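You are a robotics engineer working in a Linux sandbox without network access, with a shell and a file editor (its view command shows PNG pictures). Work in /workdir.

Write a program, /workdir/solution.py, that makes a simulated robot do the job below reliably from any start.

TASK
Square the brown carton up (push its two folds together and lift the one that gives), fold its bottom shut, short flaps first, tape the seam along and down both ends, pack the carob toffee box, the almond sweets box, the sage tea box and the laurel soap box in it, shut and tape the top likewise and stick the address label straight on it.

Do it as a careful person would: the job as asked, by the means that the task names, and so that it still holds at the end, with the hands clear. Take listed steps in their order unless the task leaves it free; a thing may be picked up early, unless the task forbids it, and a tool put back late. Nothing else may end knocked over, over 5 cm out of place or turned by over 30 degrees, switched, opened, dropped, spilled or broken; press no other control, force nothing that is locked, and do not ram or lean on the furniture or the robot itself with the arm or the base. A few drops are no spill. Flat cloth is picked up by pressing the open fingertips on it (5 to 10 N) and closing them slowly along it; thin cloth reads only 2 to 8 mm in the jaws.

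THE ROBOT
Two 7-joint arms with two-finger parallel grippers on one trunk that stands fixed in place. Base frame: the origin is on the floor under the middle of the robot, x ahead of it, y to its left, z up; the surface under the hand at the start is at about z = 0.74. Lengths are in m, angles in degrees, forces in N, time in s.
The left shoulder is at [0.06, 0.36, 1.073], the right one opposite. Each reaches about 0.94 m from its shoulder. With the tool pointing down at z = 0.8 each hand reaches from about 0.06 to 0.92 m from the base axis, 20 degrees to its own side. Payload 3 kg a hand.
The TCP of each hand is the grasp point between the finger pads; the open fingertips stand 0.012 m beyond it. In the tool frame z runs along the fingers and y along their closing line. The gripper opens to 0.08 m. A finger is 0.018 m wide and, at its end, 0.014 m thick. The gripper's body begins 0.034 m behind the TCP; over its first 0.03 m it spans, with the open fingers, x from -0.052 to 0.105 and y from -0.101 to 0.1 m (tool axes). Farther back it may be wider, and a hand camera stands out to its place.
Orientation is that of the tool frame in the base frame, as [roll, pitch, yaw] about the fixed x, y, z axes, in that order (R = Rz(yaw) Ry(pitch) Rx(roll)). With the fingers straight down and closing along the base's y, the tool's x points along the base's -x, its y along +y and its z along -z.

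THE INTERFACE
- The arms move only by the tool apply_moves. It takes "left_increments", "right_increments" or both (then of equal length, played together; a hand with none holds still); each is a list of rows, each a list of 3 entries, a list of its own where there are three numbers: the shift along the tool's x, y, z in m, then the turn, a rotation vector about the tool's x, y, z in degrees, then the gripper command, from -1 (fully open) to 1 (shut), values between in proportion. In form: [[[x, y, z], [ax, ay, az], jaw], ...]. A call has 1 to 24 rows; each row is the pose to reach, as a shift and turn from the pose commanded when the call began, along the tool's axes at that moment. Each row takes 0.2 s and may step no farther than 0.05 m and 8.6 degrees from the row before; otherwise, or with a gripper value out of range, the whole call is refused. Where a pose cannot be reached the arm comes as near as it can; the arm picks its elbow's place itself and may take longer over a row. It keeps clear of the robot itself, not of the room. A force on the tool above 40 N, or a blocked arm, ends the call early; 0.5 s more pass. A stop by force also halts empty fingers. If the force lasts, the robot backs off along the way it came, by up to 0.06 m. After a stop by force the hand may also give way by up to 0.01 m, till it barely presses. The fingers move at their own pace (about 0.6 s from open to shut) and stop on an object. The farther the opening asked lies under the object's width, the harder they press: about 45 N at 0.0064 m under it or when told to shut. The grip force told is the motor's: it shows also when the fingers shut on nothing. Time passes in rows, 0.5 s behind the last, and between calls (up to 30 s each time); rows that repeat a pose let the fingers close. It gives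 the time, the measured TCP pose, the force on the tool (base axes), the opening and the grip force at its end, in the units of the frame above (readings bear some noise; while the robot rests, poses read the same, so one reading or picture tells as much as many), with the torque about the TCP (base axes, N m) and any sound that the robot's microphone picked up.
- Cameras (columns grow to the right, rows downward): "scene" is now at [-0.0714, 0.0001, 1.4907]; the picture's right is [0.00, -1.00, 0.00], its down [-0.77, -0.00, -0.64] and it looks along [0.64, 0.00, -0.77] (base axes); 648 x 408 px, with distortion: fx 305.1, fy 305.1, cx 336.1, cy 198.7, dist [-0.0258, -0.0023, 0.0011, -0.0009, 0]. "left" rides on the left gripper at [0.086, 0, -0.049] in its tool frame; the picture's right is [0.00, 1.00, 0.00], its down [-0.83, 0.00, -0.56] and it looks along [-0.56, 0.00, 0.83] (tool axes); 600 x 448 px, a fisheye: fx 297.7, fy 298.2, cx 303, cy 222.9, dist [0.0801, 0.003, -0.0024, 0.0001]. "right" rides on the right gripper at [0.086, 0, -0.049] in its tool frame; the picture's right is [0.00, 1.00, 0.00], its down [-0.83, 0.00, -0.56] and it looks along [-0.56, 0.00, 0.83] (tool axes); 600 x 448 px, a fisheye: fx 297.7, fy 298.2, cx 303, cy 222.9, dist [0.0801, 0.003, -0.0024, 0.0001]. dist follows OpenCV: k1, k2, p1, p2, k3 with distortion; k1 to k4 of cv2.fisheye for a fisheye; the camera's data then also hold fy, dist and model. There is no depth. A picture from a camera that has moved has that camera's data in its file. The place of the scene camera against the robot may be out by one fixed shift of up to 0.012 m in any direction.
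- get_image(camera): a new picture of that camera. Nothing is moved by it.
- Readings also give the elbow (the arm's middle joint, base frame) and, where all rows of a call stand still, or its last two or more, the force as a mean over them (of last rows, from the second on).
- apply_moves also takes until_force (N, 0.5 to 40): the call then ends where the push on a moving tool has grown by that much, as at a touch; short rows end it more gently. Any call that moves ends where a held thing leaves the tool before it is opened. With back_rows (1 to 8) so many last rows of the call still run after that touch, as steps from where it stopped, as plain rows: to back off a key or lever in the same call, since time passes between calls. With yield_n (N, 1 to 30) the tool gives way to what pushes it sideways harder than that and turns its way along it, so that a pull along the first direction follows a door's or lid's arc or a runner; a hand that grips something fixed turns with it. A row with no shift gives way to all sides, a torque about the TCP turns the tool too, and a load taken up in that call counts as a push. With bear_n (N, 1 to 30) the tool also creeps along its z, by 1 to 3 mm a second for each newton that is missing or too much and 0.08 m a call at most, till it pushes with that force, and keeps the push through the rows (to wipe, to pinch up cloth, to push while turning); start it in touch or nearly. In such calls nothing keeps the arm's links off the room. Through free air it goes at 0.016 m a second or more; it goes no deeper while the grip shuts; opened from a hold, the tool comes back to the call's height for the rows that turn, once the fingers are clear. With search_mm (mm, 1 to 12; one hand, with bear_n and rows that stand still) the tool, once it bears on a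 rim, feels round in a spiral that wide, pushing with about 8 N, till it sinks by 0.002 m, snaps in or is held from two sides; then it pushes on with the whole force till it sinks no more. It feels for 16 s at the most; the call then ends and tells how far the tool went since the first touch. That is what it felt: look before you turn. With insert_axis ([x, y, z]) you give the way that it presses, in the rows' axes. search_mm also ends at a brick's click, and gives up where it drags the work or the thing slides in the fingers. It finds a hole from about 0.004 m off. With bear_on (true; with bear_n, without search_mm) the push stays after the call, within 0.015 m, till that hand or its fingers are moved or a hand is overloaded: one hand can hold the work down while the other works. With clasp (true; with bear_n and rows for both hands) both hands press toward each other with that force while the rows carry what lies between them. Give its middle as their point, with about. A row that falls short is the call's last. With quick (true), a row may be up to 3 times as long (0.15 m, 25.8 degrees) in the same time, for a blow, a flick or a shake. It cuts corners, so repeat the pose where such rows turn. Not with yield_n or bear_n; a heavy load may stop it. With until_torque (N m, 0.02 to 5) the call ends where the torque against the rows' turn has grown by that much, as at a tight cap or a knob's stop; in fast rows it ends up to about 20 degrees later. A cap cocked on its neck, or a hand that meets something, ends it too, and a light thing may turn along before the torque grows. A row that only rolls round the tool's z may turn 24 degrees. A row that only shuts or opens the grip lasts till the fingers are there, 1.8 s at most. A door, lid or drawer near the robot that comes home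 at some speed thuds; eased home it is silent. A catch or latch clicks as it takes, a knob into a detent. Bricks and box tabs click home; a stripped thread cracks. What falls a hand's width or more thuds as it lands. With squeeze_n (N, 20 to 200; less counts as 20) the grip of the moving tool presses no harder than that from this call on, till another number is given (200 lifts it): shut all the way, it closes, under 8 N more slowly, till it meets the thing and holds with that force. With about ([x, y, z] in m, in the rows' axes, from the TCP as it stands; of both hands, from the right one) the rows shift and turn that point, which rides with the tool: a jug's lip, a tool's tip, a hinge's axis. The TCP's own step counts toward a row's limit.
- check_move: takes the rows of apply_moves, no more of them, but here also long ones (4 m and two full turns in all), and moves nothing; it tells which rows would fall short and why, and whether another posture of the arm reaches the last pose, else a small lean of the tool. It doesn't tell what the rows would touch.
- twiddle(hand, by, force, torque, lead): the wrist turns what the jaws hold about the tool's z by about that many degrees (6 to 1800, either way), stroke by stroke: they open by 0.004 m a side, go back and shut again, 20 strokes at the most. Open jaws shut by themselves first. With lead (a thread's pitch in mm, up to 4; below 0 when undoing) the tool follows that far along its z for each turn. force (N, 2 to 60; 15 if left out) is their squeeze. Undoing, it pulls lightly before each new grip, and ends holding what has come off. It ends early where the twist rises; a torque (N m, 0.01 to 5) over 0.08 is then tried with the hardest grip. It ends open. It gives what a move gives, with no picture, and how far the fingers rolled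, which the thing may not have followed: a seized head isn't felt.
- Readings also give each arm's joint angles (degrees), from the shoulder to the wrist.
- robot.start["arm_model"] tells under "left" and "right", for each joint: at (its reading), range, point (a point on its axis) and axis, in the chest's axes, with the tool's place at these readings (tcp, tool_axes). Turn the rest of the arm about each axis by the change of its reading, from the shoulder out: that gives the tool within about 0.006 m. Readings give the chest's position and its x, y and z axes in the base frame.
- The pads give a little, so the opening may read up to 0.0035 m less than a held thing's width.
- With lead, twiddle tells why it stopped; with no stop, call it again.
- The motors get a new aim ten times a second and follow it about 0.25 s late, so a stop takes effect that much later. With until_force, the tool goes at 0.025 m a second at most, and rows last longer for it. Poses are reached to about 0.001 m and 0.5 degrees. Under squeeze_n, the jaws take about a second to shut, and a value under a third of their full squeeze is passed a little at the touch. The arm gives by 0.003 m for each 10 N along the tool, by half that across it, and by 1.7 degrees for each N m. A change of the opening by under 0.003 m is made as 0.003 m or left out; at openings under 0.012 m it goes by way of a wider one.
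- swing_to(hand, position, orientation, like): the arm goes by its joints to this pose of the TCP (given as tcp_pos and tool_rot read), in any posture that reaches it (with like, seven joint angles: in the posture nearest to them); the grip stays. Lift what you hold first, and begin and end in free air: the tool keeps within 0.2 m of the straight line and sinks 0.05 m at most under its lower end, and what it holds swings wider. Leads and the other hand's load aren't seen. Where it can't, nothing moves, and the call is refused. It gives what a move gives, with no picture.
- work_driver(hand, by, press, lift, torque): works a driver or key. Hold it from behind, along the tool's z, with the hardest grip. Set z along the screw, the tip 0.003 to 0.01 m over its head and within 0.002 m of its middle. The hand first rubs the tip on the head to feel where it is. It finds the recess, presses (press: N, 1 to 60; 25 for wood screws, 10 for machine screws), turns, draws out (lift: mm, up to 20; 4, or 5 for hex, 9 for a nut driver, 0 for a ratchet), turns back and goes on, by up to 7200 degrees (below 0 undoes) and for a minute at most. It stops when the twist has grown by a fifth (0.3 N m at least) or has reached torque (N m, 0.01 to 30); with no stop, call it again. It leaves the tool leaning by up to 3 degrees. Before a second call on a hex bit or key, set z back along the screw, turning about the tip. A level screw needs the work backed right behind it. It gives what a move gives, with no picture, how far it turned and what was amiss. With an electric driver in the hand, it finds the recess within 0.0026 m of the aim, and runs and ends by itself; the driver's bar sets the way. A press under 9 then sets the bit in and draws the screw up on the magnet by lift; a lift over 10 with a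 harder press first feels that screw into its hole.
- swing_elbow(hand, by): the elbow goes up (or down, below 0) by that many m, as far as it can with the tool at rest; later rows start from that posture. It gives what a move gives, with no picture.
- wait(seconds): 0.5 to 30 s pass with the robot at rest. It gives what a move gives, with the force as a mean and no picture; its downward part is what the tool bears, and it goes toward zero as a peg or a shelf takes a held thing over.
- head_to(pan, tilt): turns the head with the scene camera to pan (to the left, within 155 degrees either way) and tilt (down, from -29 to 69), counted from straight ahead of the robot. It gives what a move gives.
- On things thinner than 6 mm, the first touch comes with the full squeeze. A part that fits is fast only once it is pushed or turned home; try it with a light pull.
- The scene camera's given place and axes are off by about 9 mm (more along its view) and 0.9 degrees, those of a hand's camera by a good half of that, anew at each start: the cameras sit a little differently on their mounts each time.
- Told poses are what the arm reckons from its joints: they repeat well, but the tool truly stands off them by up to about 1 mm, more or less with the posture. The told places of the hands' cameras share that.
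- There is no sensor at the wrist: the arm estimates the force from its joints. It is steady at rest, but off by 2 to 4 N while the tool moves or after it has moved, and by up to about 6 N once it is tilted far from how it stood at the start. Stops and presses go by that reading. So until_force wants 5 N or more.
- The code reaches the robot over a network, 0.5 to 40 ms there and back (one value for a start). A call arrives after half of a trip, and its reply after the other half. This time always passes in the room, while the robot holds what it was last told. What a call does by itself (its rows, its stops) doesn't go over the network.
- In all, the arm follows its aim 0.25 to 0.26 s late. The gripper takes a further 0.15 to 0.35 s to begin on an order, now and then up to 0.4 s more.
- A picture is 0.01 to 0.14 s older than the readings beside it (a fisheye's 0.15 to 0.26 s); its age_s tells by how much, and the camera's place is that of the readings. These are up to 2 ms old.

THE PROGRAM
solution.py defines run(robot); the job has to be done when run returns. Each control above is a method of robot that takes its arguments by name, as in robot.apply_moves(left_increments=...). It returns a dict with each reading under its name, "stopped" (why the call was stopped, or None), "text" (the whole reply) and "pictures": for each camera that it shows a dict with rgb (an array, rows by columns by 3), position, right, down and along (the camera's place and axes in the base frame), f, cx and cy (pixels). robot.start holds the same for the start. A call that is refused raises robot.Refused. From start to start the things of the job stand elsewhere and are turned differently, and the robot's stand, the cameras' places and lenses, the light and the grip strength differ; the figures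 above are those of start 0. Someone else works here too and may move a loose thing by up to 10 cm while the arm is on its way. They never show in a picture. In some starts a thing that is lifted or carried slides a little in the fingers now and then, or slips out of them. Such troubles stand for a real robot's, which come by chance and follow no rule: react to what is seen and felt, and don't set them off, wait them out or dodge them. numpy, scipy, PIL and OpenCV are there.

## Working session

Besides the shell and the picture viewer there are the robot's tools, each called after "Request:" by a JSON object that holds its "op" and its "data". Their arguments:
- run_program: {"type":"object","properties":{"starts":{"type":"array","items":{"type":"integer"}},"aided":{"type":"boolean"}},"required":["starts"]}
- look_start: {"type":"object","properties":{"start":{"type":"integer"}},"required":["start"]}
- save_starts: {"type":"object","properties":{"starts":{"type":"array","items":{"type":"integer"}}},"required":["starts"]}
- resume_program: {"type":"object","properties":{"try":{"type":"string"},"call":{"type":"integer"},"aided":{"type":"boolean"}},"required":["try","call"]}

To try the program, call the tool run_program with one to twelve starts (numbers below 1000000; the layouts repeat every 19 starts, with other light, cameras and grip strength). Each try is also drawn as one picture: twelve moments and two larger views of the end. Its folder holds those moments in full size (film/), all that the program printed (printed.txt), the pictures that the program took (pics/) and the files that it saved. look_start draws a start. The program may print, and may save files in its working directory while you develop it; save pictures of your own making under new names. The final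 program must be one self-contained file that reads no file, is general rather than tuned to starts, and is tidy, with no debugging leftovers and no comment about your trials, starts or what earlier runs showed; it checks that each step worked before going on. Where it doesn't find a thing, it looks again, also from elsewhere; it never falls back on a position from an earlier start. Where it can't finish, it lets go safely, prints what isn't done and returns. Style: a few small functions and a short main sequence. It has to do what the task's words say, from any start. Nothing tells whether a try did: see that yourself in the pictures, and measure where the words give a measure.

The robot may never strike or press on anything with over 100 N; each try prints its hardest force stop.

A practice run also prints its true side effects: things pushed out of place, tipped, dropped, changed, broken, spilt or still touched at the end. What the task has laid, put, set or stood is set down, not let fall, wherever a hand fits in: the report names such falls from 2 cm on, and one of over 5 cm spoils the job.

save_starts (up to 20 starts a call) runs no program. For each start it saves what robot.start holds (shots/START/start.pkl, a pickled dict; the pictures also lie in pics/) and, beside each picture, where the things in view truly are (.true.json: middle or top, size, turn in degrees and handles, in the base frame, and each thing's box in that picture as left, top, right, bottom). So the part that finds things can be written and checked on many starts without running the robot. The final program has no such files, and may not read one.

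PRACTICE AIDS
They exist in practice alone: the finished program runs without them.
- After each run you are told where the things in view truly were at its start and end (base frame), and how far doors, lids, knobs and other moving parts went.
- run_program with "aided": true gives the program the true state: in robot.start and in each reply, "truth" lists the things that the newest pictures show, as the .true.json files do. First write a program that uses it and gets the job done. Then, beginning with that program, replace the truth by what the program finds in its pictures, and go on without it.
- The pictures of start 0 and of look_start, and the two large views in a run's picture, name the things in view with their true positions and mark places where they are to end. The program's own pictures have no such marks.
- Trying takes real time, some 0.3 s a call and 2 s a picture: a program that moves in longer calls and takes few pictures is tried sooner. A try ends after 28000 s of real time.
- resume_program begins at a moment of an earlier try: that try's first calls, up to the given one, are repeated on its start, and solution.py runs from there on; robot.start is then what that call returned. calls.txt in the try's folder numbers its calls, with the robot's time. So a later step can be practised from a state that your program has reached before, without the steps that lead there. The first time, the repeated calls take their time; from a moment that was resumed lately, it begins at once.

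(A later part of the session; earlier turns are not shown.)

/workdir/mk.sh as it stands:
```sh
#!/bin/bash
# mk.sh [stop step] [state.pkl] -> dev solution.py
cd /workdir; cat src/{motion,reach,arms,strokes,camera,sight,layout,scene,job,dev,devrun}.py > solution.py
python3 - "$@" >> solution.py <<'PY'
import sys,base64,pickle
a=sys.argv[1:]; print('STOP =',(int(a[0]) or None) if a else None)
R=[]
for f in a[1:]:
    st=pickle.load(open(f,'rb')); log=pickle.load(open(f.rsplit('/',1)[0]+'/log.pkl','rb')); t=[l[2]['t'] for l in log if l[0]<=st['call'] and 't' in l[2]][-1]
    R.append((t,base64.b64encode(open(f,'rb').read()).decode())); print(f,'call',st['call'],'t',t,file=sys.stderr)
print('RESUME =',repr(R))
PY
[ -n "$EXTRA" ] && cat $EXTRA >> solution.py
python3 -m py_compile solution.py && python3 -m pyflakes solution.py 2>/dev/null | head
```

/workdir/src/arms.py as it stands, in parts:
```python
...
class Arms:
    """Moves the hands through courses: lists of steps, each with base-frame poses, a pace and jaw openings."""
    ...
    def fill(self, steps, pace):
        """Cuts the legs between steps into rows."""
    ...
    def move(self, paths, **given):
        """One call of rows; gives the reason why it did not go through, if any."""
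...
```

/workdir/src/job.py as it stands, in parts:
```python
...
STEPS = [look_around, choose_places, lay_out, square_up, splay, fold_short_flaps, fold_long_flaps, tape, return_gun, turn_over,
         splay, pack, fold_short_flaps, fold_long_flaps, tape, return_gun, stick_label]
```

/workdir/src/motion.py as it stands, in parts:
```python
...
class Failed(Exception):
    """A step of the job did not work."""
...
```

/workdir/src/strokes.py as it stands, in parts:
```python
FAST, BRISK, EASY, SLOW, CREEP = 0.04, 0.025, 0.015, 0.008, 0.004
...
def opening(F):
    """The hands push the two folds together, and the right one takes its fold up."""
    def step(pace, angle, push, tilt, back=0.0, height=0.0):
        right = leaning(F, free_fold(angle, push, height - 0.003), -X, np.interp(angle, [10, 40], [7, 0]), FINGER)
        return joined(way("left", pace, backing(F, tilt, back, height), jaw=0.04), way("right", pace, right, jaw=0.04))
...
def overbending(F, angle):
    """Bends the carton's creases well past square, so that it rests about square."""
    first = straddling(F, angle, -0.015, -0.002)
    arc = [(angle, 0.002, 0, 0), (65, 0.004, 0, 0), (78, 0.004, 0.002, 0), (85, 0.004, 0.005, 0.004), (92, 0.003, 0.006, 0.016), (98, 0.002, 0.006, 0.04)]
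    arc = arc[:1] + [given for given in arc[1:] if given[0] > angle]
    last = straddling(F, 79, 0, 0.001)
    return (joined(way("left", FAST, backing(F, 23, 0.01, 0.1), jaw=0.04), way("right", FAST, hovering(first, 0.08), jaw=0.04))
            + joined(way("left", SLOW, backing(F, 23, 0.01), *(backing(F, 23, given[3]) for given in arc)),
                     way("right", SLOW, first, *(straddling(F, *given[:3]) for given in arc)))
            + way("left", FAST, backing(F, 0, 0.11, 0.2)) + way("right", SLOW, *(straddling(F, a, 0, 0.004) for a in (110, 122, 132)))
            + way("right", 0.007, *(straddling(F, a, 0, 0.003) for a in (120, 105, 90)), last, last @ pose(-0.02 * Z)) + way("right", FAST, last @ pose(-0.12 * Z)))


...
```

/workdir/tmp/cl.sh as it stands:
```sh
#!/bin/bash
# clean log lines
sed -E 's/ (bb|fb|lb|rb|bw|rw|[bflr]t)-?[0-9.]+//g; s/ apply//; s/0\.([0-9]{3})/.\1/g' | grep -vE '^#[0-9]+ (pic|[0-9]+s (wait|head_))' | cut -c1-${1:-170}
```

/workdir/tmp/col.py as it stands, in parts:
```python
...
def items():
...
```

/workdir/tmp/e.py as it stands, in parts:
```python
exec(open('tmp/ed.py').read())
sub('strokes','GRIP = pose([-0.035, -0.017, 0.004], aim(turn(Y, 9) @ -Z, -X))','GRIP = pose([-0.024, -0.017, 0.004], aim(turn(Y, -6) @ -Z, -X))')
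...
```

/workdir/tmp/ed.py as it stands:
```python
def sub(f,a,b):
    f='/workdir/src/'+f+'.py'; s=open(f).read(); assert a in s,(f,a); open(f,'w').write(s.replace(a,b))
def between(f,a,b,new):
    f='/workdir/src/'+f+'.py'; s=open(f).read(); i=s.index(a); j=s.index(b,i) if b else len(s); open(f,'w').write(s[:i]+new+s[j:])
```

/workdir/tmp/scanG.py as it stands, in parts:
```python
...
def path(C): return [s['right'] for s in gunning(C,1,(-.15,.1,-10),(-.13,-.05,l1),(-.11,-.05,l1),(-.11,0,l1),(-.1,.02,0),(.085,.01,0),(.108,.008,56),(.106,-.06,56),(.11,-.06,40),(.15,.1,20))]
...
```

```bash
cd /workdir && cat tmp/o2.txt | tail -6; grep -h "bench" runs/075_start{17,12,18}/log.txt; cat > tmp/x5.py <<'E'
_tape = tape
def tape(scene):
    scene.lean = 76; _tape(scene)
STEPS[7] = tape
_play = Arms.play
def fine(self, steps, **given):
    for (pace, jaws), alike in groupby(steps, lambda step: (step["pace"], step["jaws"])):
        self.opening.update(jaws)
        paths = self.fill(list(alike), min(pace, self.top_pace)); n = 2 if pace == SLOW else 24
        for first in range(0, len(next(iter(paths.values()))), n):
            stopped = self.move({h: path[first:first + n] for h, path in paths.items()}, **given)
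            if stopped:
                raise Failed(f"a move was stopped ({stopped})")
_work = work
def work(scene, courses, *states, goal=None, play=Arms.play):
    if states[0] == (lying, [76]): play = fine
    _work(scene, courses, *states, goal=goal, play=play)
    if play is fine: raise GivenUp
E
EXTRA=tmp/x5.py ./mk.sh 9 runs/075_start{17,12,18}/state07.pkl runs/075_start14/state03.pkl
```

```text
9 [2]W (0.44,-0.10,-137) lean 77.0 34 31 [1]O (0.42,-0.02,-85) 17 from (0.39,-0.11,-72) 44s
10 [15]W (0.50,-0.18,-148) lean 77.0 29 31 [1]O (0.46,-0.13,-78) 17 from (0.42,-0.18,-20) 226s
11 [8]W (0.46,-0.20,-143) lean 70.0 36 29 [1]O (0.40,-0.13,-78) 19 from (0.36,-0.21,-4) 137s
12 [5]W (0.46,-0.22,-143) lean 77.0 88 68 [1]O (0.46,-0.22,-85) 28 from (0.59,-0.19,-70) 87s
13 [8]W (0.46,-0.22,-143) lean 77.0 41 39 [1]O (0.46,-0.17,-85) 20 from (0.45,-0.18,-68) 135s
  bench (0.440,-0.280,-143) lean 0 of -32 60s
  FAILED the carton does not follow the hands run:1814 insist:1392 square_up:1523 bring_to_bench:1516 ['3.59 l0r0'] [0.86, 0.98, 0.95, 0.95]
  bench (0.460,-0.240,-149) lean -32 of -32 25s
  FAILED the carton does not follow the hands run:1814 insist:1392 square_up:1523 bring_to_bench:1516 ['3.63 l0r0'] [0.91, 0.9, 0.94, 0.94]
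  bench (0.460,-0.220,-143) lean -32 of -32 23sruns/075_start17/state07.pkl call 272 t 428.8
runs/075_start12/state07.pkl call 262 t 406.0
runs/075_start18/state07.pkl call 281 t 450.7
runs/075_start14/state03.pkl call 104 t 178.8
```

Request:
{"op": "resume_program", "data": {"try": "075_start14", "call": 104, "aided": true}}

```text
start 14: the program ran to its end; ended at 346 s after 106 calls; force stops 1, the hardest at 42 N; side effects: none; picture: runs/077_start14/film.png
truly, at the start (base frame, m): brown carton middle [0.35, -0.18, 0.742], turned -91.0 degrees; carob toffee box middle [0.302, -0.003, 0.756], turned 175.0 degrees; brown carton inside top [0.31, -0.179, 0.818], turned -91.0 degrees; almond sweets box middle [0.3, 0.11, 0.758], turned 141.0 degrees; sage tea box middle [0.419, -0.008, 0.76], turned -133.0 degrees; laurel soap box middle [0.436, 0.149, 0.755], turned -95.0 degrees; address label middle [0.547, 0.091, 0.815], turned -108.0 degrees; leaflet middle [0.674, -0.242, 0.873], turned -102.0 degrees; label feeder middle [0.571, 0.083, 0.777], turned -108.0 degrees; brown carton back top flap middle [0.433, -0.33, 0.751], turned to 0.0 degrees (shut 90.0, open 0.0); brown carton front top flap middle [0.434, -0.18, 0.742], turned to 0.0 degrees (shut 90.0, open 0.0); brown carton back wall middle [0.349, -0.329, 0.751], turned to 178.0 degrees (shut 90.0, open 0.0); brown carton left top flap middle [0.43, -0.155, 0.748], turned to 0.0 degrees (shut 90.0, open 0.0); brown carton left wall middle [0.35, -0.154, 0.748], turned to 2.0 degrees (shut 90.0, open 0.0); red tape gun middle [0.473, -0.645, 0.769], turned 10.0 degrees; brown carton back bottom flap middle [0.265, -0.329, 0.751], turned to 0.0 degrees (shut 90.0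, open 0.0)
truly, at the end (base frame, m): brown carton middle [0.404, -0.167, 0.742], turned -92.0 degrees; carob toffee box middle [0.54, 0.319, 0.756], turned -180.0 degrees; brown carton inside top [0.364, -0.165, 0.818], turned -92.0 degrees; almond sweets box middle [0.3, 0.11, 0.758], turned 141.0 degrees; sage tea box middle [0.418, 0.28, 0.76], turned 180.0 degrees; laurel soap box middle [0.436, 0.149, 0.755], turned -95.0 degrees; address label middle [0.547, 0.091, 0.815], turned -108.0 degrees
truly, parts that move: brown carton back top flap turns from 90 (shut) to 0 (open) degrees: 0 at the start, 0 to 0.5 on the way, 0.5 at the end; brown carton front top flap turns from 90 (shut) to 0 (open) degrees: 0 at the start, 0 to 0.2 on the way, 0.2 at the end; brown carton back wall turns from 90 (shut) to 0 (open) degrees: 178 at the start, 89.5 to 178 on the way, 144.9 at the end; brown carton left top flap turns from 90 (shut) to 0 (open) degrees: 0 at the start, 0 to 0 on the way, -0 at the end; brown carton left wall turns from 90 (shut) to 0 (open) degrees: 2 at the start, 2 to 90.5 on the way, 35.1 at the end; brown carton back bottom flap turns from 90 (shut) to 0 (open) degrees: 0 at the start, 0 to 0 on the way, 0 at the end; brown carton front bottom flap turns from 90 (shut) to 0 (open) degrees: 0 at the start, 0 to 0.2 on the way, 0.2 at the end; brown carton left bottom flap turns from 90 (shut) to 0 (open) degrees: 0 at the start, 0 to 0.4 on the way, 0.4 at the end
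in square_up GivenUp() ['a move was stopped (stopped in row 2 (right hand): the force', 'the arms find no way to their next place', 'the arms find no way to their next place', 'the arms find no way to their next place']
```

Request:
{"op": "resume_program", "data": {"try": "075_start17", "call": 272, "aided": true}}

```text
start 17: the program ran to its end; ended at 569 s after 85 calls; force stops 0; side effects: none; picture: runs/078_start17/film.png
truly, at the start (base frame, m): brown carton middle [0.445, -0.275, 0.742], turned -10.0 degrees; carob toffee box middle [0.316, -0.119, 0.756], turned -73.0 degrees; brown carton inside top [0.439, -0.314, 0.818], turned -10.0 degrees; almond sweets box middle [0.314, 0.08, 0.758], turned -41.0 degrees; sage tea box middle [0.409, -0.029, 0.76], turned -81.0 degrees; laurel soap box middle [0.425, 0.098, 0.755], turned 120.0 degrees; address label middle [0.558, -0.043, 0.815], turned -103.0 degrees; brown carton left bottom flap middle [0.407, -0.35, 0.748], turned to 0.0 degrees (shut 90.0, open 0.0); brown carton front bottom flap middle [0.431, -0.358, 0.742], turned to 0.0 degrees (shut 90.0, open 0.0); brown carton back bottom flap middle [0.579, -0.383, 0.751], turned to 0.0 degrees (shut 90.0, open 0.0); brown carton left wall middle [0.421, -0.271, 0.748], turned to 2.0 degrees (shut 90.0, open 0.0); brown carton back wall middle [0.593, -0.301, 0.751], turned to 178.0 degrees (shut 90.0, open 0.0); label feeder middle [0.583, -0.049, 0.777], turned -103.0 degrees; red tape gun middle [0.512, -0.633, 0.769], turned 11.0 degrees; brown carton left top flap middle [0.434, -0.192, 0.748], turned to 0.0 degrees (shut 90.0, open 0.0); brown carton front top flap middle [0.46, -0.193, 0.742], turned to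 0.0 degrees (shut 90.0, open 0.0)
truly, at the end (base frame, m): brown carton middle [0.403, -0.209, 0.861], turned -143.0 degrees; carob toffee box middle [0.52, 0.16, 0.756], turned 0.0 degrees; brown carton inside top [0.449, -0.27, 0.901], turned -143.0 degrees; almond sweets box middle [0.314, 0.08, 0.758], turned -41.0 degrees; sage tea box middle [0.409, -0.029, 0.76], turned -81.0 degrees; laurel soap box middle [0.425, 0.098, 0.755], turned 120.0 degrees; address label middle [0.558, -0.043, 0.815], turned -103.0 degrees; brown carton back bottom flap middle [0.468, -0.305, 0.907], turned to 90.2 degrees (shut 90.0, open 0.0); brown carton right bottom flap middle [0.397, -0.312, 0.903], turned to 90.0 degrees (shut 90.0, open 0.0); brown carton back wall middle [0.491, -0.335, 0.861], turned to 92.5 degrees (shut 90.0, open 0.0); brown carton left bottom flap middle [0.497, -0.233, 0.903], turned to 90.0 degrees (shut 90.0, open 0.0); brown carton front bottom flap middle [0.426, -0.24, 0.907], turned to 90.3 degrees (shut 90.0, open 0.0); brown carton right wall middle [0.366, -0.334, 0.861], turned to 87.5 degrees (shut 90.0, open 0.0); brown carton left wall middle [0.528, -0.211, 0.861], turned to 87.5 degrees (shut 90.0, open 0.0); brown carton back top flap middle [0.49, -0.335, 0.778], turned to 1.1 degrees (shut 90.0, open 0.0); brown carton right top flap middle [0.366, -0.334, 0.782], turned to -0.0 degrees (shut 90.0, open 0.0)
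truly, parts that move: brown carton left bottom flap turns from 90 (shut) to 0 (open) degrees: 0 at the start, 0 to 90 on the way, 90 at the end; brown carton front bottom flap turns from 90 (shut) to 0 (open) degrees: 0 at the start, 0 to 90.3 on the way, 90.3 at the end; brown carton back bottom flap turns from 90 (shut) to 0 (open) degrees: 0 at the start, 0 to 90.3 on the way, 90.2 at the end; brown carton left wall turns from 90 (shut) to 0 (open) degrees: 2 at the start, 2 to 87.6 on the way, 87.5 at the end; brown carton back wall turns from 90 (shut) to 0 (open) degrees: 178 at the start, 92.4 to 178 on the way, 92.5 at the end; brown carton left top flap turns from 90 (shut) to 0 (open) degrees: 0 at the start, 0 to 0.2 on the way, 0.2 at the end; brown carton front top flap turns from 90 (shut) to 0 (open) degrees: 0 at the start, 0 to 2.2 on the way, 2.1 at the end; brown carton right bottom flap turns from 90 (shut) to 0 (open) degrees: 88.6 at the start, 88.6 to 90 on the way, 90 at the end
DONE []
```

Request:
{"op": "resume_program", "data": {"try": "075_start18", "call": 281, "aided": true}}

```text
start 18: the program ran to its end; ended at 628 s after 111 calls; force stops 0; side effects: none; picture: runs/079_start18/film.png
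truly, at the start (base frame, m): brown carton middle [0.532, -0.261, 0.742], turned -42.0 degrees; carob toffee box middle [0.454, -0.063, 0.756], turned -156.0 degrees; brown carton inside top [0.506, -0.29, 0.818], turned -42.0 degrees; almond sweets box middle [0.413, 0.045, 0.758], turned 173.0 degrees; sage tea box middle [0.566, -0.042, 0.76], turned -150.0 degrees; laurel soap box middle [0.522, 0.07, 0.755], turned -30.0 degrees; address label middle [0.695, 0.067, 0.815], turned -116.0 degrees; label feeder middle [0.718, 0.055, 0.777], turned -116.0 degrees; brown carton left bottom flap middle [0.46, -0.303, 0.748], turned to 0.0 degrees (shut 90.0, open 0.0); brown carton front bottom flap middle [0.476, -0.323, 0.742], turned to 0.0 degrees (shut 90.0, open 0.0); brown carton left wall middle [0.514, -0.244, 0.748], turned to 2.0 degrees (shut 90.0, open 0.0); brown carton back bottom flap middle [0.587, -0.424, 0.751], turned to 0.0 degrees (shut 90.0, open 0.0); brown carton left top flap middle [0.568, -0.185, 0.748], turned to 0.0 degrees (shut 90.0, open 0.0); brown carton back wall middle [0.643, -0.362, 0.751], turned to 178.0 degrees (shut 90.0, open 0.0); brown carton front top flap middle [0.589, -0.199, 0.742], turned to 0.0 degrees (shut 90.0, open 0.0); brown carton back top flap middle [0.7, -0.3, 0.751], turned to 0.0 degrees (shut 90.0, open 0.0)
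truly, at the end (base frame, m): brown carton middle [0.425, -0.15, 0.861], turned -143.0 degrees; carob toffee box middle [0.46, 0.3, 0.756], turned 0.0 degrees; brown carton inside top [0.471, -0.211, 0.901], turned -143.0 degrees; almond sweets box middle [0.459, 0.18, 0.758], turned 0.0 degrees; sage tea box middle [0.579, 0.181, 0.76], turned -180.0 degrees; laurel soap box middle [0.522, 0.07, 0.755], turned -30.0 degrees; address label middle [0.695, 0.067, 0.815], turned -116.0 degrees; brown carton back bottom flap middle [0.489, -0.246, 0.907], turned to 90.3 degrees (shut 90.0, open 0.0); brown carton right bottom flap middle [0.418, -0.253, 0.903], turned to 90.0 degrees (shut 90.0, open 0.0); brown carton back wall middle [0.512, -0.276, 0.861], turned to 92.5 degrees (shut 90.0, open 0.0); brown carton left bottom flap middle [0.518, -0.173, 0.903], turned to 90.0 degrees (shut 90.0, open 0.0); brown carton front bottom flap middle [0.448, -0.18, 0.907], turned to 90.3 degrees (shut 90.0, open 0.0); brown carton right wall middle [0.387, -0.274, 0.861], turned to 87.5 degrees (shut 90.0, open 0.0); brown carton left wall middle [0.55, -0.152, 0.861], turned to 87.5 degrees (shut 90.0, open 0.0); brown carton back top flap middle [0.512, -0.276, 0.778], turned to 1.0 degrees (shut 90.0, open 0.0); brown carton right top flap middle [0.387, -0.274, 0.782], turned to -0.0 degrees (shut 90.0, open 0.0)
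truly, parts that move: brown carton left bottom flap turns from 90 (shut) to 0 (open) degrees: 0 at the start, -0.6 to 106.3 on the way, 90 at the end; brown carton front bottom flap turns from 90 (shut) to 0 (open) degrees: 0 at the start, -45.2 to 90.3 on the way, 90.3 at the end; brown carton left wall turns from 90 (shut) to 0 (open) degrees: 2 at the start, 2 to 133 on the way, 87.5 at the end; brown carton back bottom flap turns from 90 (shut) to 0 (open) degrees: 0 at the start, -44.6 to 90.3 on the way, 90.3 at the end; brown carton left top flap turns from 90 (shut) to 0 (open) degrees: 0 at the start, 0 to 0.3 on the way, 0.3 at the end; brown carton back wall turns from 90 (shut) to 0 (open) degrees: 178 at the start, 47 to 178 on the way, 92.5 at the end; brown carton front top flap turns from 90 (shut) to 0 (open) degrees: 0 at the start, -2.3 to 2.5 on the way, 1.2 at the end; brown carton back top flap turns from 90 (shut) to 0 (open) degrees: 0 at the start, 0 to 7 on the way, 1 at the end
DONE ['a move was stopped (stopped in row 11 (right hand): the held']
```

```bash
cd /workdir && tail -5 tmp/o2.txt; python3 tmp/b5.py 078_start17 50 68 | cut -c1-130; python3 tmp/b5.py 079_start18 0 110 | grep -E "rip|snap|, -12\]|-12\]|-37\]" | cut -c1-130; grep -B6 -A3 FAILED runs/079_start18/log.txt | tmp/cl.sh 150; grep -A22 "look lying.*\[25\]" runs/077_start14/log.txt | tmp/cl.sh 130
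```

```text
14 [24]W (0.34,-0.12,-109) lean 77.0 18 44 [1]O (0.40,-0.25,-92) 18 from (0.35,-0.18,-91) 134s
15 [1]W (0.46,-0.28,-143) lean 77.0 28 25 [1]O (0.40,-0.25,-85) 19 from (0.39,-0.27,-105) 29s
16 [2]W (0.44,-0.18,-137) lean 77.0 30 36 [1]O (0.46,-0.11,-85) 24 from (0.42,-0.18,21) 46s
17 [1]W (0.44,-0.28,-143) lean 77.0 28 33 [1]O (0.38,-0.28,-78) 18 from (0.45,-0.28,-10) 36s
18 [7]W (0.46,-0.22,-143) lean 77.0 57 38 [1]O (0.46,-0.19,-85) 28 from (0.53,-0.26,-42) 120s

 50 [-1.8 -2.4  7.2] Tn 0.09 w21.8 f22 pry-0.3 ry5 rip, rip, rip
 54 [-0.5 -1.4 -6. ] Tn -0.25 w21.8 f22 pry-0.1 ry4 
 55 [-0.6 -1.3 -5.4] Tn -0.42 w21.8 f22 pry0.1 ry5 
 56 [ 0.  -1.6 -5.5] Tn -0.40 w21.8 f22 pry-0.5 ry4   push 0.0 [121 -0 -12]
 57 [-0.5 -1.5 -5. ] Tn -0.42 w21.8 f22 pry0.2 ry5   push -0.2 [119 0 -12]
 58 [-0.1 -1.8 -5.4] Tn -0.32 w21.8 f22 pry0.2 ry4   push -0.6 [117 0 -12]
 59 [-0.1 -1.9 -5.2] Tn -0.14 w21.8 f23 pry-0.4 ry5   push -1.7 [115 0 -12]
 60 [-0.3 -2.4 -4.8] Tn -0.16 w21.8 f21 pry0.2 ry5   push -1.7 [113 0 -12]
 61 [-0.5 -2.4 -4.6] Tn -0.19 w21.8 f22 pry-0.4 ry4   push -1.6 [111 0 -12]
 62 [-0.6 -2.7 -4.9] Tn -0.21 w21.8 f22 pry0.1 ry4   push -1.5 [109 0 -12]
 63 [ 3.5 -2.7 -4.3] Tn -0.52 w21.8 f22 pry-0.0 ry5 rip  push 2.6 [107 0 -12]
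 64 [ 4.5 -2.3 -3.6] Tn -0.64 w22.2 f22 pry-0.6 ry5   push 5.5 [105 0 -12]
 65 [ 4.2 -2.6 -3.7] Tn -0.62 w22.2 f22 pry-1.6 ry4   push 5.2 [103 0 -12]
 66 [ 4.1 -2.4 -3.9] Tn -0.71 w22.6 f23 pry-3.4 ry4 rip  push 7.4 [101 0 -12]
 67 [ 4.8 -2.  -4.1] Tn -0.61 w23.0 f22 pry-4.1 ry4 rip
 68 [-0.3 -2.3 -4.7] Tn -0.32 w23.0 f22 pry-4.2 ry4 
 40 [-4.  -0.7 -5.1] Tn 0.78 w22.9 f20 pry4.0 ry5 rip
 41 [-3.9 -1.1 -3.6] Tn 0.81 w22.9 f21 pry3.9 ry5 rip  push 7.9 [-110 -0 -8]
 53 [-1.6 -0.3  1.8] Tn -0.06 w22.0 f21 pry0.1 ry4 rip  push 6.6 [-92 -0 13]
 54 [-3.2  1.3  7.4] Tn 0.01 w22.0 f21 pry0.2 ry5 rip
 56 [-2.7 -2.8  6.4] Tn 0.21 w22.0 f21 pry0.7 ry6 rip, rip, rip
 62 [ 2.5 -0.6 -2.8] Tn -0.17 w22.1 f21 pry-0.6 ry6   push 0.0 [121 0 -12]
 63 [ 2.5  0.4 -2.9] Tn -0.17 w22.1 f22 pry0.0 ry6   push -0.0 [119 0 -12]
 64 [ 2.8  0.7 -2.7] Tn -0.16 w22.1 f21 pry-0.0 ry5   push 0.1 [117 0 -12]
 65 [ 2.7  0.7 -3.3] Tn -0.12 w22.1 f21 pry-0.0 ry5   push -0.2 [115 0 -12]
 66 [ 2.1  1.1 -3.2] Tn -0.12 w22.1 f21 pry0.0 ry6   push -0.6 [113 0 -12]
 67 [ 1.   1.1 -3.4] Tn -0.11 w22.1 f21 pry0.0 ry6   push -1.2 [111 0 -12]
 68 [ 2.4  1.  -3.2] Tn -0.11 w22.1 f21 pry0.0 ry6   push -0.5 [109 0 -12]
 69 [ 2.1  0.8 -3.4] Tn -0.20 w22.1 f21 pry0.1 ry6   push -0.0 [107 0 -12]
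 70 [ 6.4  0.2 -4.7] Tn -0.39 w22.1 f21 pry-0.1 ry6 rip  push 3.5 [105 0 -12]
 71 [ 6.3  0.4 -4.1] Tn -0.46 w22.6 f21 pry-1.2 ry5 rip  push 5.9 [103 0 -12]
 72 [ 4.2  0.3 -4.5] Tn -0.49 w22.8 f20 pry-2.4 ry5   push 5.8 [101 0 -12]
 73 [ 5.5  1.  -3.3] Tn -0.48 w23.0 f21 pry-4.2 ry5   push 7.1 [99 0 -12]
 74 [ 4.2 -0.4 -1.5] Tn -0.56 w23.4 f21 pry-5.6 ry5 rip
 76 [ 0.5  1.3 -5.3] Tn 0.03 w23.5 f21 pry-6.2 ry5 snap
STEP 8 return_gun call 80 t 571.7
#81 578s R[.504 -.562 .993] F[1.1 0.2 -3.9] w22 lw87.5
#82 579s R[.527 -.591 .970] F[-0.5 0.2 -1.7] w22 lw87.5
  ready 0 / 1 3.58 l0r0 0s
#84 583s R[.528 -.591 .836] F[-2.3 0.9 -0.7] w0 lw87.5 heard: thud stopped in row 11 (right hand): the held thing left the tool; the commanded pose is
  FAILED a move was stopped (stopped in row 11 (right hand): the held thing left the tool; the commanded pose is now the measured one) insist:1394 ret
a move was stopped (stopped in row 11 (right hand): the held thing left the tool; the commanded pose is now the measured one)
#85 584s L[.518 -.177 1.042] F[-1.6 0.2 1.7] w70 lw87.5
#86 587s R[.526 -.591 .945] F[-1.4 0.4 0.7] w30 lw87.5
  look lying (.398,-.249,-92) [25] sh0.97 err[-2 1] yaw0.7 tilt0 lw23 0s
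  NOT POISED []
#30 234s L[.402 -.124 .858] F[-1.0 1.2 -0.1] w40 lw23.2
#31 235s R[.391 -.483 .900] F[-0.2 -0.4 0.6] w40 lw23.2
  ready 0 / 1 3.52 l0r0 1s
  look lying (.398,-.249,-92) [25] sh0.98 err[-2 1] yaw0.7 tilt0 lw23 0s
#36 237s L[.402 -.124 .856] F[-1.5 0.6 0.9] w40 R[.390 -.484 .898] F[-2.1 1.2 1.8] w40 lw23.2
#37 238s L[.402 -.123 .841] F[-0.8 1.6 0.0] w40 R[.391 -.484 .886] F[-1.2 -0.1 0.4] w40 lw23.2
#38 239s L[.402 -.124 .826] F[-2.0 1.2 0.2] w40 R[.391 -.484 .873] F[0.5 2.1 0.1] w40 lw23.2
#39 240s L[.402 -.124 .810] F[-1.9 0.2 1.3] w40 R[.391 -.484 .862] F[0.1 1.2 3.1] w40 lw23.2
#40 241s L[.402 -.123 .794] F[-0.5 1.1 0.6] w40 R[.391 -.484 .849] F[-1.3 0.1 1.4] w40 lw23.2
#41 242s L[.402 -.124 .779] F[-2.7 1.2 1.2] w40 R[.391 -.484 .837] F[-0.4 1.5 1.1] w40 lw23.2
#42 243s L[.402 -.124 .764] F[-0.3 1.0 0.7] w40 R[.391 -.484 .825] F[0.2 1.1 1.4] w40 lw23.2
#43 244s L[.402 -.127 .756] F[0.3 0.7 0.9] w40 R[.391 -.479 .817] F[0.6 2.1 2.0] w40 lw23.2
#44 245s L[.401 -.133 .756] F[-2.6 2.6 1.0] w40 R[.391 -.467 .816] F[-0.8 -0.1 1.8] w40 lw22.9
#45 246s L[.402 -.132 .757] F[-2.1 6.2 3.8] w40 R[.392 -.459 .828] F[-2.1 -7.5 1.8] w41 lw26.6
#46 247s L[.402 -.131 .757] F[-2.3 9.3 4.8] w40 R[.393 -.450 .840] F[-2.0 -10.7 7.5] w41 lw32.3
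#47 248s L[.402 -.131 .757] F[-2.8 11.6 6.0] w40 R[.393 -.441 .853] F[-1.4 -16.0 11.3] w42 lw38.2
#48 248s L[.402 -.130 .758] F[-3.0 12.7 5.9] w40 R[.394 -.431 .864] F[-2.4 -15.2 13.1] w42 lw44.1
#49 249s L[.402 -.129 .758] F[-3.3 14.9 7.0] w40 R[.394 -.419 .875] F[-4.2 -15.3 16.7] w41 lw50.2
#50 250s L[.402 -.129 .758] F[-3.0 14.8 5.6] w40 R[.395 -.408 .884] F[-3.9 -11.9 14.7] w41 lw56.0
#51 251s L[.403 -.130 .758] F[-1.3 11.1 5.7] w40 R[.395 -.396 .893] F[-3.2 -5.8 10.4] w41 lw62.5
#52 252s L[.403 -.130 .757] F[-1.3 12.3 5.3] w40 R[.395 -.383 .898] F[-0.3 -6.8 12.9] w41 lw67.8
#53 253s L[.403 -.129 .757] F[-1.3 13.7 4.5] w40 R[.396 -.370 .903] F[-0.5 -5.9 18.2] w40 lw73.1
#54 254s L[.403 -.129 .756] F[-1.9 12.4 3.1] w40 R[.396 -.359 .906] F[-2.4 -7.6 21.4] w41 lw77.3
#55 255s L[.403 -.125 .757] F[-0.6 15.0 2.8] w40 R[.397 -.349 .908] F[-6.7 -12.5 27.4] w41 lw81.2
#56 256s L[.403 -.119 .758] F[-0.1 10.4 2.5] w40 R[.397 -.338 .909] F[-7.6 -8.5 32.0] w40 lw85.6
#57 257s L[.401 -.110 .756] F[-1.5 0.9 -1.4] w40 R[.397 -.326 .910] F[-8.5 -0.9 37.5] w39 lw90.5
```

```bash
cd /workdir && python3 - <<'E'
exec(open('tmp/ed.py').read())
sub('strokes','(78, 0.004, 0.002, 0), (85, 0.004, 0.005, 0.004), (92, 0.003, 0.006, 0.016), (98, 0.002, 0.006, 0.04)','(78, 0.003, 0.001, 0), (85, 0.003, 0.003, 0.004), (92, 0.003, 0.004, 0.016), (98, 0.002, 0.0055, 0.04)')
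E
for s in 3 17 12 16; do echo == $s; grep -n "FAILED" runs/075_start$s/log.txt | cut -c1-175; done; sed -n '/^#195 /,/^#212 /p' runs/075_start3/log.txt | tmp/cl.sh 260
```

```text
== 3
277:  FAILED a move was stopped (stopped in row 6 (right hand): the force on the tool passed its limit at 49 N (the readings are from after the stop); the commande insist:1392
740:  FAILED the tape gun has slid in the hand tape:1634 at_carton:1343 approach:1337 <lambda>:1343 look_at_grip:1323 [] [0.94, 0.95, 0.85, 0.64]
746:  FAILED a move was stopped (stopped in row 20 (right hand): the held thing left the tool; the commanded pose is now the measured one) put_on_table:1372 ready:344 <genexpr
769:  FAILED the arms find no way to their next place tape:1633 take_gun:1623 at_thing:1347 approach:1336 ready:348 ['-1.63 r2l0', '-1.58 r2l0', '-1.53 r2l0', '-1.48 r2l0'] [0
790:  FAILED the arms find no way to their next place tape:1633 take_gun:1623 at_thing:1347 approach:1336 ready:348 ['-1.63 r2l0', '-1.58 r2l0', '-1.53 r2l0', '-1.48 r2l0'] [0
== 17
277:  FAILED the carton does not follow the hands run:1814 insist:1392 square_up:1523 bring_to_bench:1516 ['3.59 l0r0'] [0.86, 0.98, 0.95, 0.95]
382:  FAILED the tape gun has slid in the hand tape:1634 at_carton:1343 approach:1337 <lambda>:1343 look_at_grip:1323 [] [0.75, 0.99, 0.97, 0.88]
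426:  FAILED the tape gun has slid in the hand tape:1634 at_carton:1343 approach:1337 <lambda>:1343 look_at_grip:1323 [] [0.75, 0.99, 0.97, 0.88]
470:  FAILED the tape gun has slid in the hand tape:1634 at_carton:1343 approach:1337 <lambda>:1343 look_at_grip:1323 [] [0.75, 0.99, 0.97, 0.88]
523:  FAILED the tape gun has slid in the hand tape:1634 at_carton:1343 approach:1337 <lambda>:1343 look_at_grip:1323 [] [0.99, 0.97, 0.88, 0.95]
== 12
246:  FAILED the carton does not follow the hands run:1814 insist:1392 square_up:1523 bring_to_bench:1516 ['3.63 l0r0'] [0.91, 0.9, 0.94, 0.94]
376:  FAILED the tape gun has slid in the hand tape:1634 at_carton:1343 approach:1337 <lambda>:1343 look_at_grip:1323 [] [0.99, 0.98, 0.97, 0.92]
417:  FAILED the tape gun has slid in the hand tape:1634 at_carton:1343 approach:1337 <lambda>:1343 look_at_grip:1323 [] [0.99, 0.98, 0.97, 0.92]
504:  FAILED the tape does not stick run:1814 insist:1392 tape:1635 lay:1605 ['3.47 l0r0'] [0.98, 0.97, 0.92, 1.0]
546:  FAILED the tape gun has slid in the hand tape:1634 at_carton:1343 approach:1337 <lambda>:1343 look_at_grip:1323 [] [0.98, 0.97, 0.92, 1.0]
== 16
544:  FAILED a move was stopped (stopped in row 6 (left hand): the force on the tool passed its limit at 75 N (the readings are from after the stop); the commanded insist:1392
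626:  FAILED the arms find no way to their next place pack_box:1660 take_box:1426 at_thing:1347 approach:1336 ready:348 ['-53.95 l0r0', '-72.29 r2l0', '-55.18 l0r0', '-72.24 r
#195 352s L[.345 .014 1.138] F[1.9 3.0 -2.5] w43 lw72.7
#196 357s swing L[.261 -.082 1.137] F[-1.3 -1.1 -0.9] w43 lw72.7
#197 358s L[.260 -.082 1.048] F[-2.5 -1.2 -1.2] w43 lw72.7
  enter left True dq [-3  0  3  0  1  0 -1] [ 64 -13   4 124 -10  70  93]
#198 362s R[.431 -.234 1.049] F[0.0 0.0 -0.5] w43 lw72.7
  ready 0 / 1 3.35 l2r0 1s
  look bottom (.346,-.158,-68) [74  0 -1  0  1] sh0.94 err[-21 5] yaw-0.3 tilt90 lw73 1s
#203 365s L[.259 -.084 1.050] F[-0.3 0.7 0.2] w40 R[.433 -.233 1.049] F[-0.3 -0.9 -0.5] w40 lw72.7
#204 366s L[.260 -.084 .978] F[-2.4 -0.7 -1.2] w40 R[.439 -.231 .990] F[0.0 1.3 -1.4] w40 lw72.1 stopped in row 6 (right hand): the force on the tool passed its limit at 49 N (the readings are from after the stop); the commande
  FAILED a move was stopped (stopped in row 6 (right hand): the force on the tool passed its limit at 49 N (the readings are from after the stop); the commande insist:1392 square_up:1523 bring_to_bench:1514 work:1457 play:301 ['3.60 l0r0'] [0.85, 0.97, 0.27, 0
a move was stopped (stopped in row 6 (right hand): the force on the tool passed its limit at 49 N (the readings are from after the stop); the commanded pose is now the measured one)
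#205 368s L[.259 -.084 .978] F[-2.3 -0.5 -0.9] w40 lw72.1
#206 369s R[.438 -.230 .990] F[0.1 0.0 -0.1] w40 lw72.1
#208 375s L[.519 .400 1.137] F[-2.0 -0.1 -0.4] w40 lw72.1
#209 377s R[.520 -.400 1.138] F[-0.6 0.5 -0.6] w40
  WITHDRAW ['3.60 l0r0'] [0.97, 0.27, 0.94]
  LET GO done
#210 382s L[.260 -.083 1.049] F[-1.0 -1.1 -0.5] w40 lw72.1
#211 384s R[.432 -.233 1.050] F[-0.6 -1.1 -0.1] w40 lw72.1
```

```bash
cd /workdir && sed -n '/STEP 3/,/STEP 4/p' runs/075_start17/log.txt | grep -E "look|FAILED" | tmp/cl.sh 130; sed -n '/STEP 3/,/STEP 4/p' runs/075_start12/log.txt | grep -E "look|FAILED" | tmp/cl.sh 130
```

```text
  look lying (.402,-.280,-78) [1] sh0.96 err[-1 -2] yaw-0.4 tilt0  0s
  look lying (.402,-.277,-78) [23] sh1.00 err[0 -4] yaw0.5 tilt0 lw23 1s
  look lying (.399,-.278,-78) [23] sh0.85 err[-0 -1] yaw0.9 tilt0 lw23 0s
  look lying (.401,-.281,-78) [73] sh0.93 err[-1 -1] yaw-0.1 tilt0 lw72 1s
  look lying (.401,-.280,-78) [72] sh0.96 err[0 -1] yaw0.0 tilt0 lw72 0s
  look bottom (.396,-.280,-81) [88  5  2  3  0] sh0.43 err[-1 -2] yaw1.0 tilt90 lw88 1s
  look bottom (.397,-.279,-80) [88  0  0  0  0] sh0.95 err[-2 -2] yaw-0.2 tilt90 lw88 1s
  look bottom (.445,-.283,-139) [87  0  2  0  0] sh0.95 err[-3 0] yaw0.2 tilt90 lw86 1s
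  look bottom (.445,-.283,-139) [87  0 -1  0 -1] sh0.96 err[-4 0] yaw0.0 tilt90 lw86 1s
  look bottom (.450,-.292,-135) [81 -5  0  0 -1] sh0.86 err[-10 0] yaw-0.5 tilt90 lw81 1s
  look bottom (.450,-.292,-134) [82 -5 -1  0 -1] sh0.98 err[-11 0] yaw-0.7 tilt90 lw81 1s
  look bottom (.441,-.278,-142) [89  0  0  1  0] sh0.95 err[-0 -0] yaw-0.6 tilt90 lw88 1s
  FAILED the carton does not follow the hands run:1814 insist:1392 square_up:1523 bring_to_bench:1516 ['3.59 l0r0'] [0.86, 0.98, 0
  look lying (.524,-.220,-86) [2] sh0.88 err[2 -0] yaw0.6 tilt0  0s
  look lying (.524,-.215,-86) [24] sh0.99 err[2 0] yaw-0.5 tilt0 lw24 1s
  look lying (.525,-.216,-86) [24] sh0.97 err[1 -1] yaw-0.0 tilt0 lw24 0s
  look lying (.525,-.220,-86) [77] sh0.28 err[-1 0] yaw-0.2 tilt0 lw76 1s
  look lying (.526,-.218,-86) [76] sh0.80 err[1 -1] yaw-0.3 tilt0 lw76 0s
  look bottom (.528,-.214,-85) [87  2 -1  2  1] sh0.39 err[-1 -1] yaw-0.0 tilt90 lw87 1s
  look bottom (.526,-.216,-84) [88 -1  0 -1  0] sh0.97 err[-3 1] yaw-0.5 tilt90 lw87 1s
  look bottom (.456,-.234,-144) [85 -1  0  0 -1] sh0.90 err[-6 2] yaw-0.2 tilt90 lw85 1s
  look bottom (.456,-.234,-144) [86  0  1 -1 -1] sh0.85 err[-6 2] yaw-0.1 tilt90 lw85 1s
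  look bottom (.466,-.254,-140) [81 -2 -1 -1 -1] sh0.91 err[-11 3] yaw-0.3 tilt90 lw81 1s
  look bottom (.466,-.254,-140) [81 -2  0 -1 -1] sh0.90 err[-12 3] yaw-0.4 tilt90 lw81 1s
  look bottom (.452,-.227,-139) [81 -1  0  0 -1] sh0.94 err[-12 1] yaw-0.6 tilt90 lw81 1s
  FAILED the carton does not follow the hands run:1814 insist:1392 square_up:1523 bring_to_bench:1516 ['3.63 l0r0'] [0.91, 0.9, 0.
  look bottom (.452,-.226,-139) [81 -1  3  0 -1] sh0.89 err[-13 1] yaw-0.7 tilt90 lw81 1s
  look bottom (.459,-.239,-149) [90 -1  1  0  0] sh0.93 err[0 0] yaw-0.3 tilt90 lw90 1s
```

```bash
cd /workdir && sed -n 1,75p src/sight.py; sed -n '/look bottom (.456,-.234,-144) \[86/,/look bottom (.452,-.227/p' <(tmp/cl.sh 150 < runs/075_start12/log.txt)
```

```text
BOXES = {"carob toffee box": (0.08, 0.05, 0.032), "almond sweets box": (0.08, 0.052, 0.036),
         "sage tea box": (0.07, 0.048, 0.04), "laurel soap box": (0.075, 0.05, 0.03)}
LABEL_HEIGHT, GUN_HEIGHT = 0.815, 0.769
GRID = np.stack(np.meshgrid(np.arange(0.1, 1.2, 0.005), np.arange(-1.0, 0.8, 0.005), [TABLE], indexing="ij"), -1)[:, :, 0]


def white_patches(view, z, length, width, slack):
    """Poses of the white patches of about a size, the best match first."""
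    white = (view.light > 0.2) & (view.mask("table") == 0)
    found = [(max(abs(a / length - 1), abs(b / width - 1)), T) for T, a, b in view.blobs(white.astype(np.uint8), z)]
    return [T for off, T in sorted(found, key=lambda patch: patch[0]) if off < slack]


def find_box(view, name, slack=0.16, floor=TABLE):
    """The middle of a box's top, known by the white oval on it and the colour around that."""
    length, width, height = BOXES[name]
    ring = [[r * length * np.cos(a), r * width * np.sin(a), 0] for r in (0.48, 0.55, 0.62, 0.7) for a in np.arange(0, 6.28, 0.2)]
    for T in white_patches(view, floor + height, 0.89 * length, 0.76 * width, slack):
        votes = {other: view.sample(view.mask(other), placed(T, ring)).sum() for other in BOXES}
        if max(votes, key=votes.get) == name and votes[name] > 6:
            return T


def find_label(view, slack=0.12):
    """The middle of the label on its feeder, x toward the feeder's back."""
    for T in white_patches(view, LABEL_HEIGHT, 0.132, 0.088, slack):
        behind, before = (np.median(view.sample(view.light, placed(T, [[s * 0.068, y, 0] for y in (-0.02, 0, 0.02)]))) for s in (1, -1))
        if min(behind, before) < -0.3:
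            return T if T[0, 0] > 0 else T @ level(0, 0, 0, 180)


def match_label(view, near):
    """The pose near another at which the label's rim shows best, white within and darker without."""
    def rim(out):
        return ([[x, g * (0.038 + out), 0] for x in np.linspace(-0.03, 0.05, 9) for g in (1, -1)]
                + [[0.057 + out, y, 0] for y in np.linspace(-0.03, 0.03, 9)])

    shifts = np.arange(-0.021, 0.022, 0.003)
    tries = [near @ level(x, y, 0, yaw) for x in shifts for y in shifts for yaw in range(-24, 25, 2)]
    inner, outer = (view.sample(view.light, np.array([placed(T, rim(out)) for T in tries])) for out in (-0.002, 0.002))
    shown = np.clip((inner - outer) / 0.3, 0, 1).mean(1)
    best = [T for T, share in zip(tries, shown) if share > max(0.6, shown.max() - 0.03)]
    return reduce(lambda mean, k: blend(mean, best[k], 1 / (k + 1)), range(len(best)), near) if best else None


def find_label_grip(view, tool, grip):
    """The turn and shift of the hand with which the label in it hangs true; it may have slid."""
    usual = tool @ np.linalg.inv(grip)
    hanging = level(*usual[:3, 3], bearing(usual[:, 2])) @ pose([0.034, 0, -0.048], turn(Y, 57))
    found = match_label(view, hanging)
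    if found is not None:
        off = np.linalg.inv(hanging) @ found
        return np.linalg.inv(usual) @ hanging @ np.linalg.inv(level(0, off[1, 3], 0, bearing(off[:, 0]))) @ np.linalg.inv(hanging) @ tool


def find_gun(view):
    """The tape gun lying on its side, known by its round red hub and its red handle."""
    red = view.mask("red")
    for hub, a, b in view.blobs(red, GUN_HEIGHT + 0.026):
        if 0.058 < b <= a < 0.082:
            points = view.at_height(view.rays(np.argwhere(cv2.erode(red, np.ones((2, 2))))[:, ::-1] - 0.5), GUN_HEIGHT + 0.005) - hub[:3, 3]
            points = points[np.abs(np.hypot(*points.T[:2]) - 0.13) < 0.06, :2]
            if len(points) > 30:
                middle = np.median(points, 0)
                yaw = bearing(-middle) - np.degrees(np.arcsin(0.026 / np.linalg.norm(middle)))
                return level(*hub[:2, 3], GUN_HEIGHT, yaw) @ pose([-0.037, -0.009, 0])


def find_grip(view, tool):
    """The hand's pose on the tape gun, which may have slid; the wider its red handle looks, the nearer it is to the hand's camera."""
    r, g, b = view.rgb.transpose(2, 0, 1)
    parts = cv2.connectedComponents(((r > 1.45 * np.maximum(g, b)) & (g < 1.3 * b + 4)).astype(np.uint8))[1]
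    handle = parts == max(1, parts[200, 303])
  look bottom (.456,-.234,-144) [86  0  1 -1 -1] sh0.85 err[-6 2] yaw-0.1 tilt90 lw85 1s
#159 274s L[.508 -.132 1.049] F[-0.9 1.2 -0.5] w40 R[.405 -.336 1.050] F[0.7 0.8 1.3] w40 lw85.3
#160 276s L[.508 -.133 .973] F[0.0 -0.8 1.5] w40 R[.404 -.336 .973] F[-0.8 1.8 2.4] w40 lw85.3
#161 277s L[.508 -.132 .973] F[-0.3 -0.7 -0.1] w3 R[.404 -.336 .973] F[1.1 3.0 2.1] w3 lw81.0
#162 278s L[.520 -.143 .973] F[-3.1 -0.7 0.9] w3 R[.399 -.337 .973] F[0.2 2.0 1.8] w3 lw80.7
#163 279s L[.521 -.143 .973] F[-1.1 0.6 1.5] w30 R[.399 -.337 .973] F[-0.6 0.5 1.7] w30 lw80.8
#164 280s L[.521 -.142 1.050] F[0.1 -0.8 0.9] w30 R[.400 -.337 1.049] F[1.4 1.1 1.0] w30 lw80.8
  look bottom (.466,-.254,-140) [81 -2 -1 -1 -1] sh0.91 err[-11 3] yaw-0.3 tilt90 lw81 1s
#169 284s R[.422 -.360 1.050] F[0.3 2.5 2.5] w30 lw80.8
#170 285s L[.511 -.149 1.049] F[-1.4 0.4 -0.7] w30 lw80.8
  ready 0 / 1 3.61 r0l0 1s
  look bottom (.466,-.254,-140) [81 -2  0 -1 -1] sh0.90 err[-12 3] yaw-0.4 tilt90 lw81 1s
#175 288s L[.510 -.148 1.049] F[-1.8 -0.4 0.2] w40 R[.422 -.360 1.050] F[0.6 1.1 2.3] w40 lw80.8
#176 289s L[.509 -.148 .972] F[-1.1 -0.8 2.4] w40 R[.423 -.360 .973] F[-0.2 0.1 0.3] w40 lw80.8
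#177 290s L[.510 -.148 .972] F[-1.5 -2.7 2.8] w3 R[.423 -.360 .973] F[1.4 2.0 0.5] w3 lw80.9
#178 292s L[.520 -.142 .972] F[-2.1 -0.8 1.5] w3 R[.400 -.337 .973] F[0.6 1.2 2.9] w3 lw81.0
#179 293s L[.520 -.142 .972] F[-0.1 -0.7 0.7] w30 R[.400 -.337 .972] F[-1.2 1.0 2.0] w30 lw81.0
#180 294s L[.520 -.142 1.048] F[-0.9 -1.3 -0.9] w30 R[.400 -.337 1.049] F[0.9 0.5 1.8] w30 lw81.0
  look bottom (.452,-.227,-139) [81 -1  0  0 -1] sh0.94 err[-12 1] yaw-0.6 tilt90 lw81 1s
```

```bash
cd /workdir && sed -n 75,170p src/sight.py
```

```text
    handle = parts == max(1, parts[200, 303])
    rows = [row for row in range(60, 260, 8) if handle[row].sum() > 30 and parts[200, 303]]
    if len(rows) > 12:
        eye = GRIP @ np.linalg.inv(tool) @ view.pose
        one, other = (view.rays([[np.flatnonzero(handle[row])[end], row] for row in rows]) @ eye[:3, :3].T for end in (0, -1))
        points = eye[:3, 3] + (one + other) * 0.011 / np.abs(other - one)[:, 1:2] - GRIP[:3, 3]
        slope, height = np.polyfit(points[:, 0], points[:, 2], 1)
        return turned(hovering(GRIP, 0.008 - height), GRIP[:3, 3], Y, np.degrees(np.arctan(slope)))


def patches(mask, grain):
    """Outlines in the base frame of the patches of a mask over the grid, without specks up to a size in cells."""
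    mask = cv2.morphologyEx(cv2.morphologyEx(mask, cv2.MORPH_CLOSE, np.ones((3, 3))), cv2.MORPH_OPEN, np.ones((grain, grain)))
    rims = cv2.findContours(mask, cv2.RETR_EXTERNAL, cv2.CHAIN_APPROX_SIMPLE)[0]
    return [GRID[rim[:, 0, 1], rim[:, 0, 0], :2].astype(np.float32) for rim in rims]


def find_table(view):
    """The outline of the table's top."""
    green = [rim for rim in patches(view.sample(view.mask("table"), GRID), 15) if cv2.contourArea(rim) > 0.02]
    return cv2.convexHull(np.vstack(green)) if green else None


def inside(table, point):
    return cv2.pointPolygonTest(table, (float(point[0]), float(point[1])), True)


def find_leaflet(view, table):
    """The middle of the leaflet's foot: the near edge of the large pale patch that stands on the table."""
    pale = view.sample(view.mask("grey") & (view.light > -0.1), GRID)
    pale[pale > 0] = [inside(table, point) > 0.04 for point in GRID[pale > 0]]
    hulls = [cv2.convexHull(rim) for rim in patches(pale, 1)]
    hull = max(hulls, key=cv2.contourArea, default=np.zeros((1, 1, 2), np.float32))
    corners = cv2.approxPolyDP(hull, 0.012, True)[:, 0]
    ends = max(zip(corners, np.roll(corners, 1, 0)), key=lambda ends: ends[1][1] - ends[0][1])
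    if ends[1][1] - ends[0][1] > 0.2:
        return level(*np.mean(ends, 0), TABLE, bearing(ends[1] - ends[0]) - 90)


def fit_carton(views, shape, guess, spread):
    """Values of a shape that match the carton's outline, and the share of that which they explain; the scene camera may be a little out."""
    def misses(values, edges):
        solids = shape(*values[2:])
        return [silhouette_misses(solids + np.r_[values[:2], 0] * (view.camera == "scene"), view.pose, rays) for view, rays in zip(views, edges)]

    around = [view.card[np.hypot(*(view.at_height(view.card, TABLE + 0.05)[:, :2] - guess[:2]).T) < 0.33] for view in views]
    gates = [30 / np.linalg.norm(view.pose[:3, 3] - [*guess[:2], TABLE]) for view in views]
    guess = np.r_[0.0, 0.0, guess]
    near = [rays[miss < gate] for rays, miss, gate in zip(around, misses(guess, around), gates)]
    values = fit(lambda values: np.concatenate(misses(values, near)), guess, np.r_[0.002, 0.002, spread])
    left = np.concatenate(misses(values, around))
    return values[2:], np.sum(np.abs(left) < 2) / max(len(left), 100)


def find_flat(views):
    """The middle of the flat carton's lowest wall, x toward the fold that gives; the slots between the flaps tell which that is."""
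    card = np.max([view.sample(view.mask("card"), GRID + 0.01 * Z) for view in views], 0)
    for rim in sorted((r for r in patches(card, 13) if 0.04 < cv2.contourArea(r) < 0.12), key=lambda r: abs(cv2.contourArea(r) - 0.083)):
        middle, sides, yaw = cv2.minAreaRect(rim)
        slots = [[[0.05 + x, y, 0.012] for x in np.arange(-0.008, 0.009, 0.002)] for y in (-0.1, -0.08, -0.06, 0.06, 0.08, 0.1)]
        options = []
        for yaw in yaw + 90 * (sides[0] < sides[1]) + np.array([0, 180]):
            values, share = fit_carton(views, lambda *v: lying(*v, 2), [*placed(level(*middle, 0, yaw), -0.075 * X)[:2], yaw], [0.05, 0.05, 10])
            F = level(*values[:2], TABLE, values[2])
            options.append((sum(np.ptp(view.sample(view.light, placed(F, slots)), axis=1).sum() for view in views), share, F))
        _, share, F = max(options, key=lambda option: option[0])
        if share > 0.5:
            return F


FINDERS = {"label": find_label, "tape gun": find_gun, **{name: partial(find_box, name=name) for name in BOXES}}


def camera_mounts(views, places):
    """How the cameras really sit on their mounts, from the white patches that they see from many sides."""
    names = ["label", *BOXES]
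    seen = [(view, k, FINDERS[name](view, slack=0.09)) for view in views for k, name in enumerate(names)]
    seen = [(view, k, unit(placed(np.linalg.inv(view.pose), T[:3, 3]))) for view, k, T in seen if T is not None]

    def mounts(values):
        return dict(zip(CAMERAS, map(nudge, values[:18].reshape(3, 6))))

    def misses(values):
        mount, points = mounts(values), np.column_stack([values[18:].reshape(-1, 2), [places[name][2, 3] for name in names]])
        return 1500 * np.concatenate([unit(placed(np.linalg.inv(view.told @ mount[view.camera]), points[k])) - ray for view, k, ray in seen])

    if min(sum(view.camera == camera for view, _, _ in seen) for camera in CAMERAS) < 3:
        raise Failed("the cameras see too little to be set against each other")
    spread = np.r_[np.repeat([0.004, 0.008, 0.004, 0.008, 0.01, 0.012], 3), [0.05] * 10]
    return mounts(fit(misses, np.r_[np.zeros(18), np.ravel([places[name][:2, 3] for name in names])], spread, (30, 3, 1)))
```

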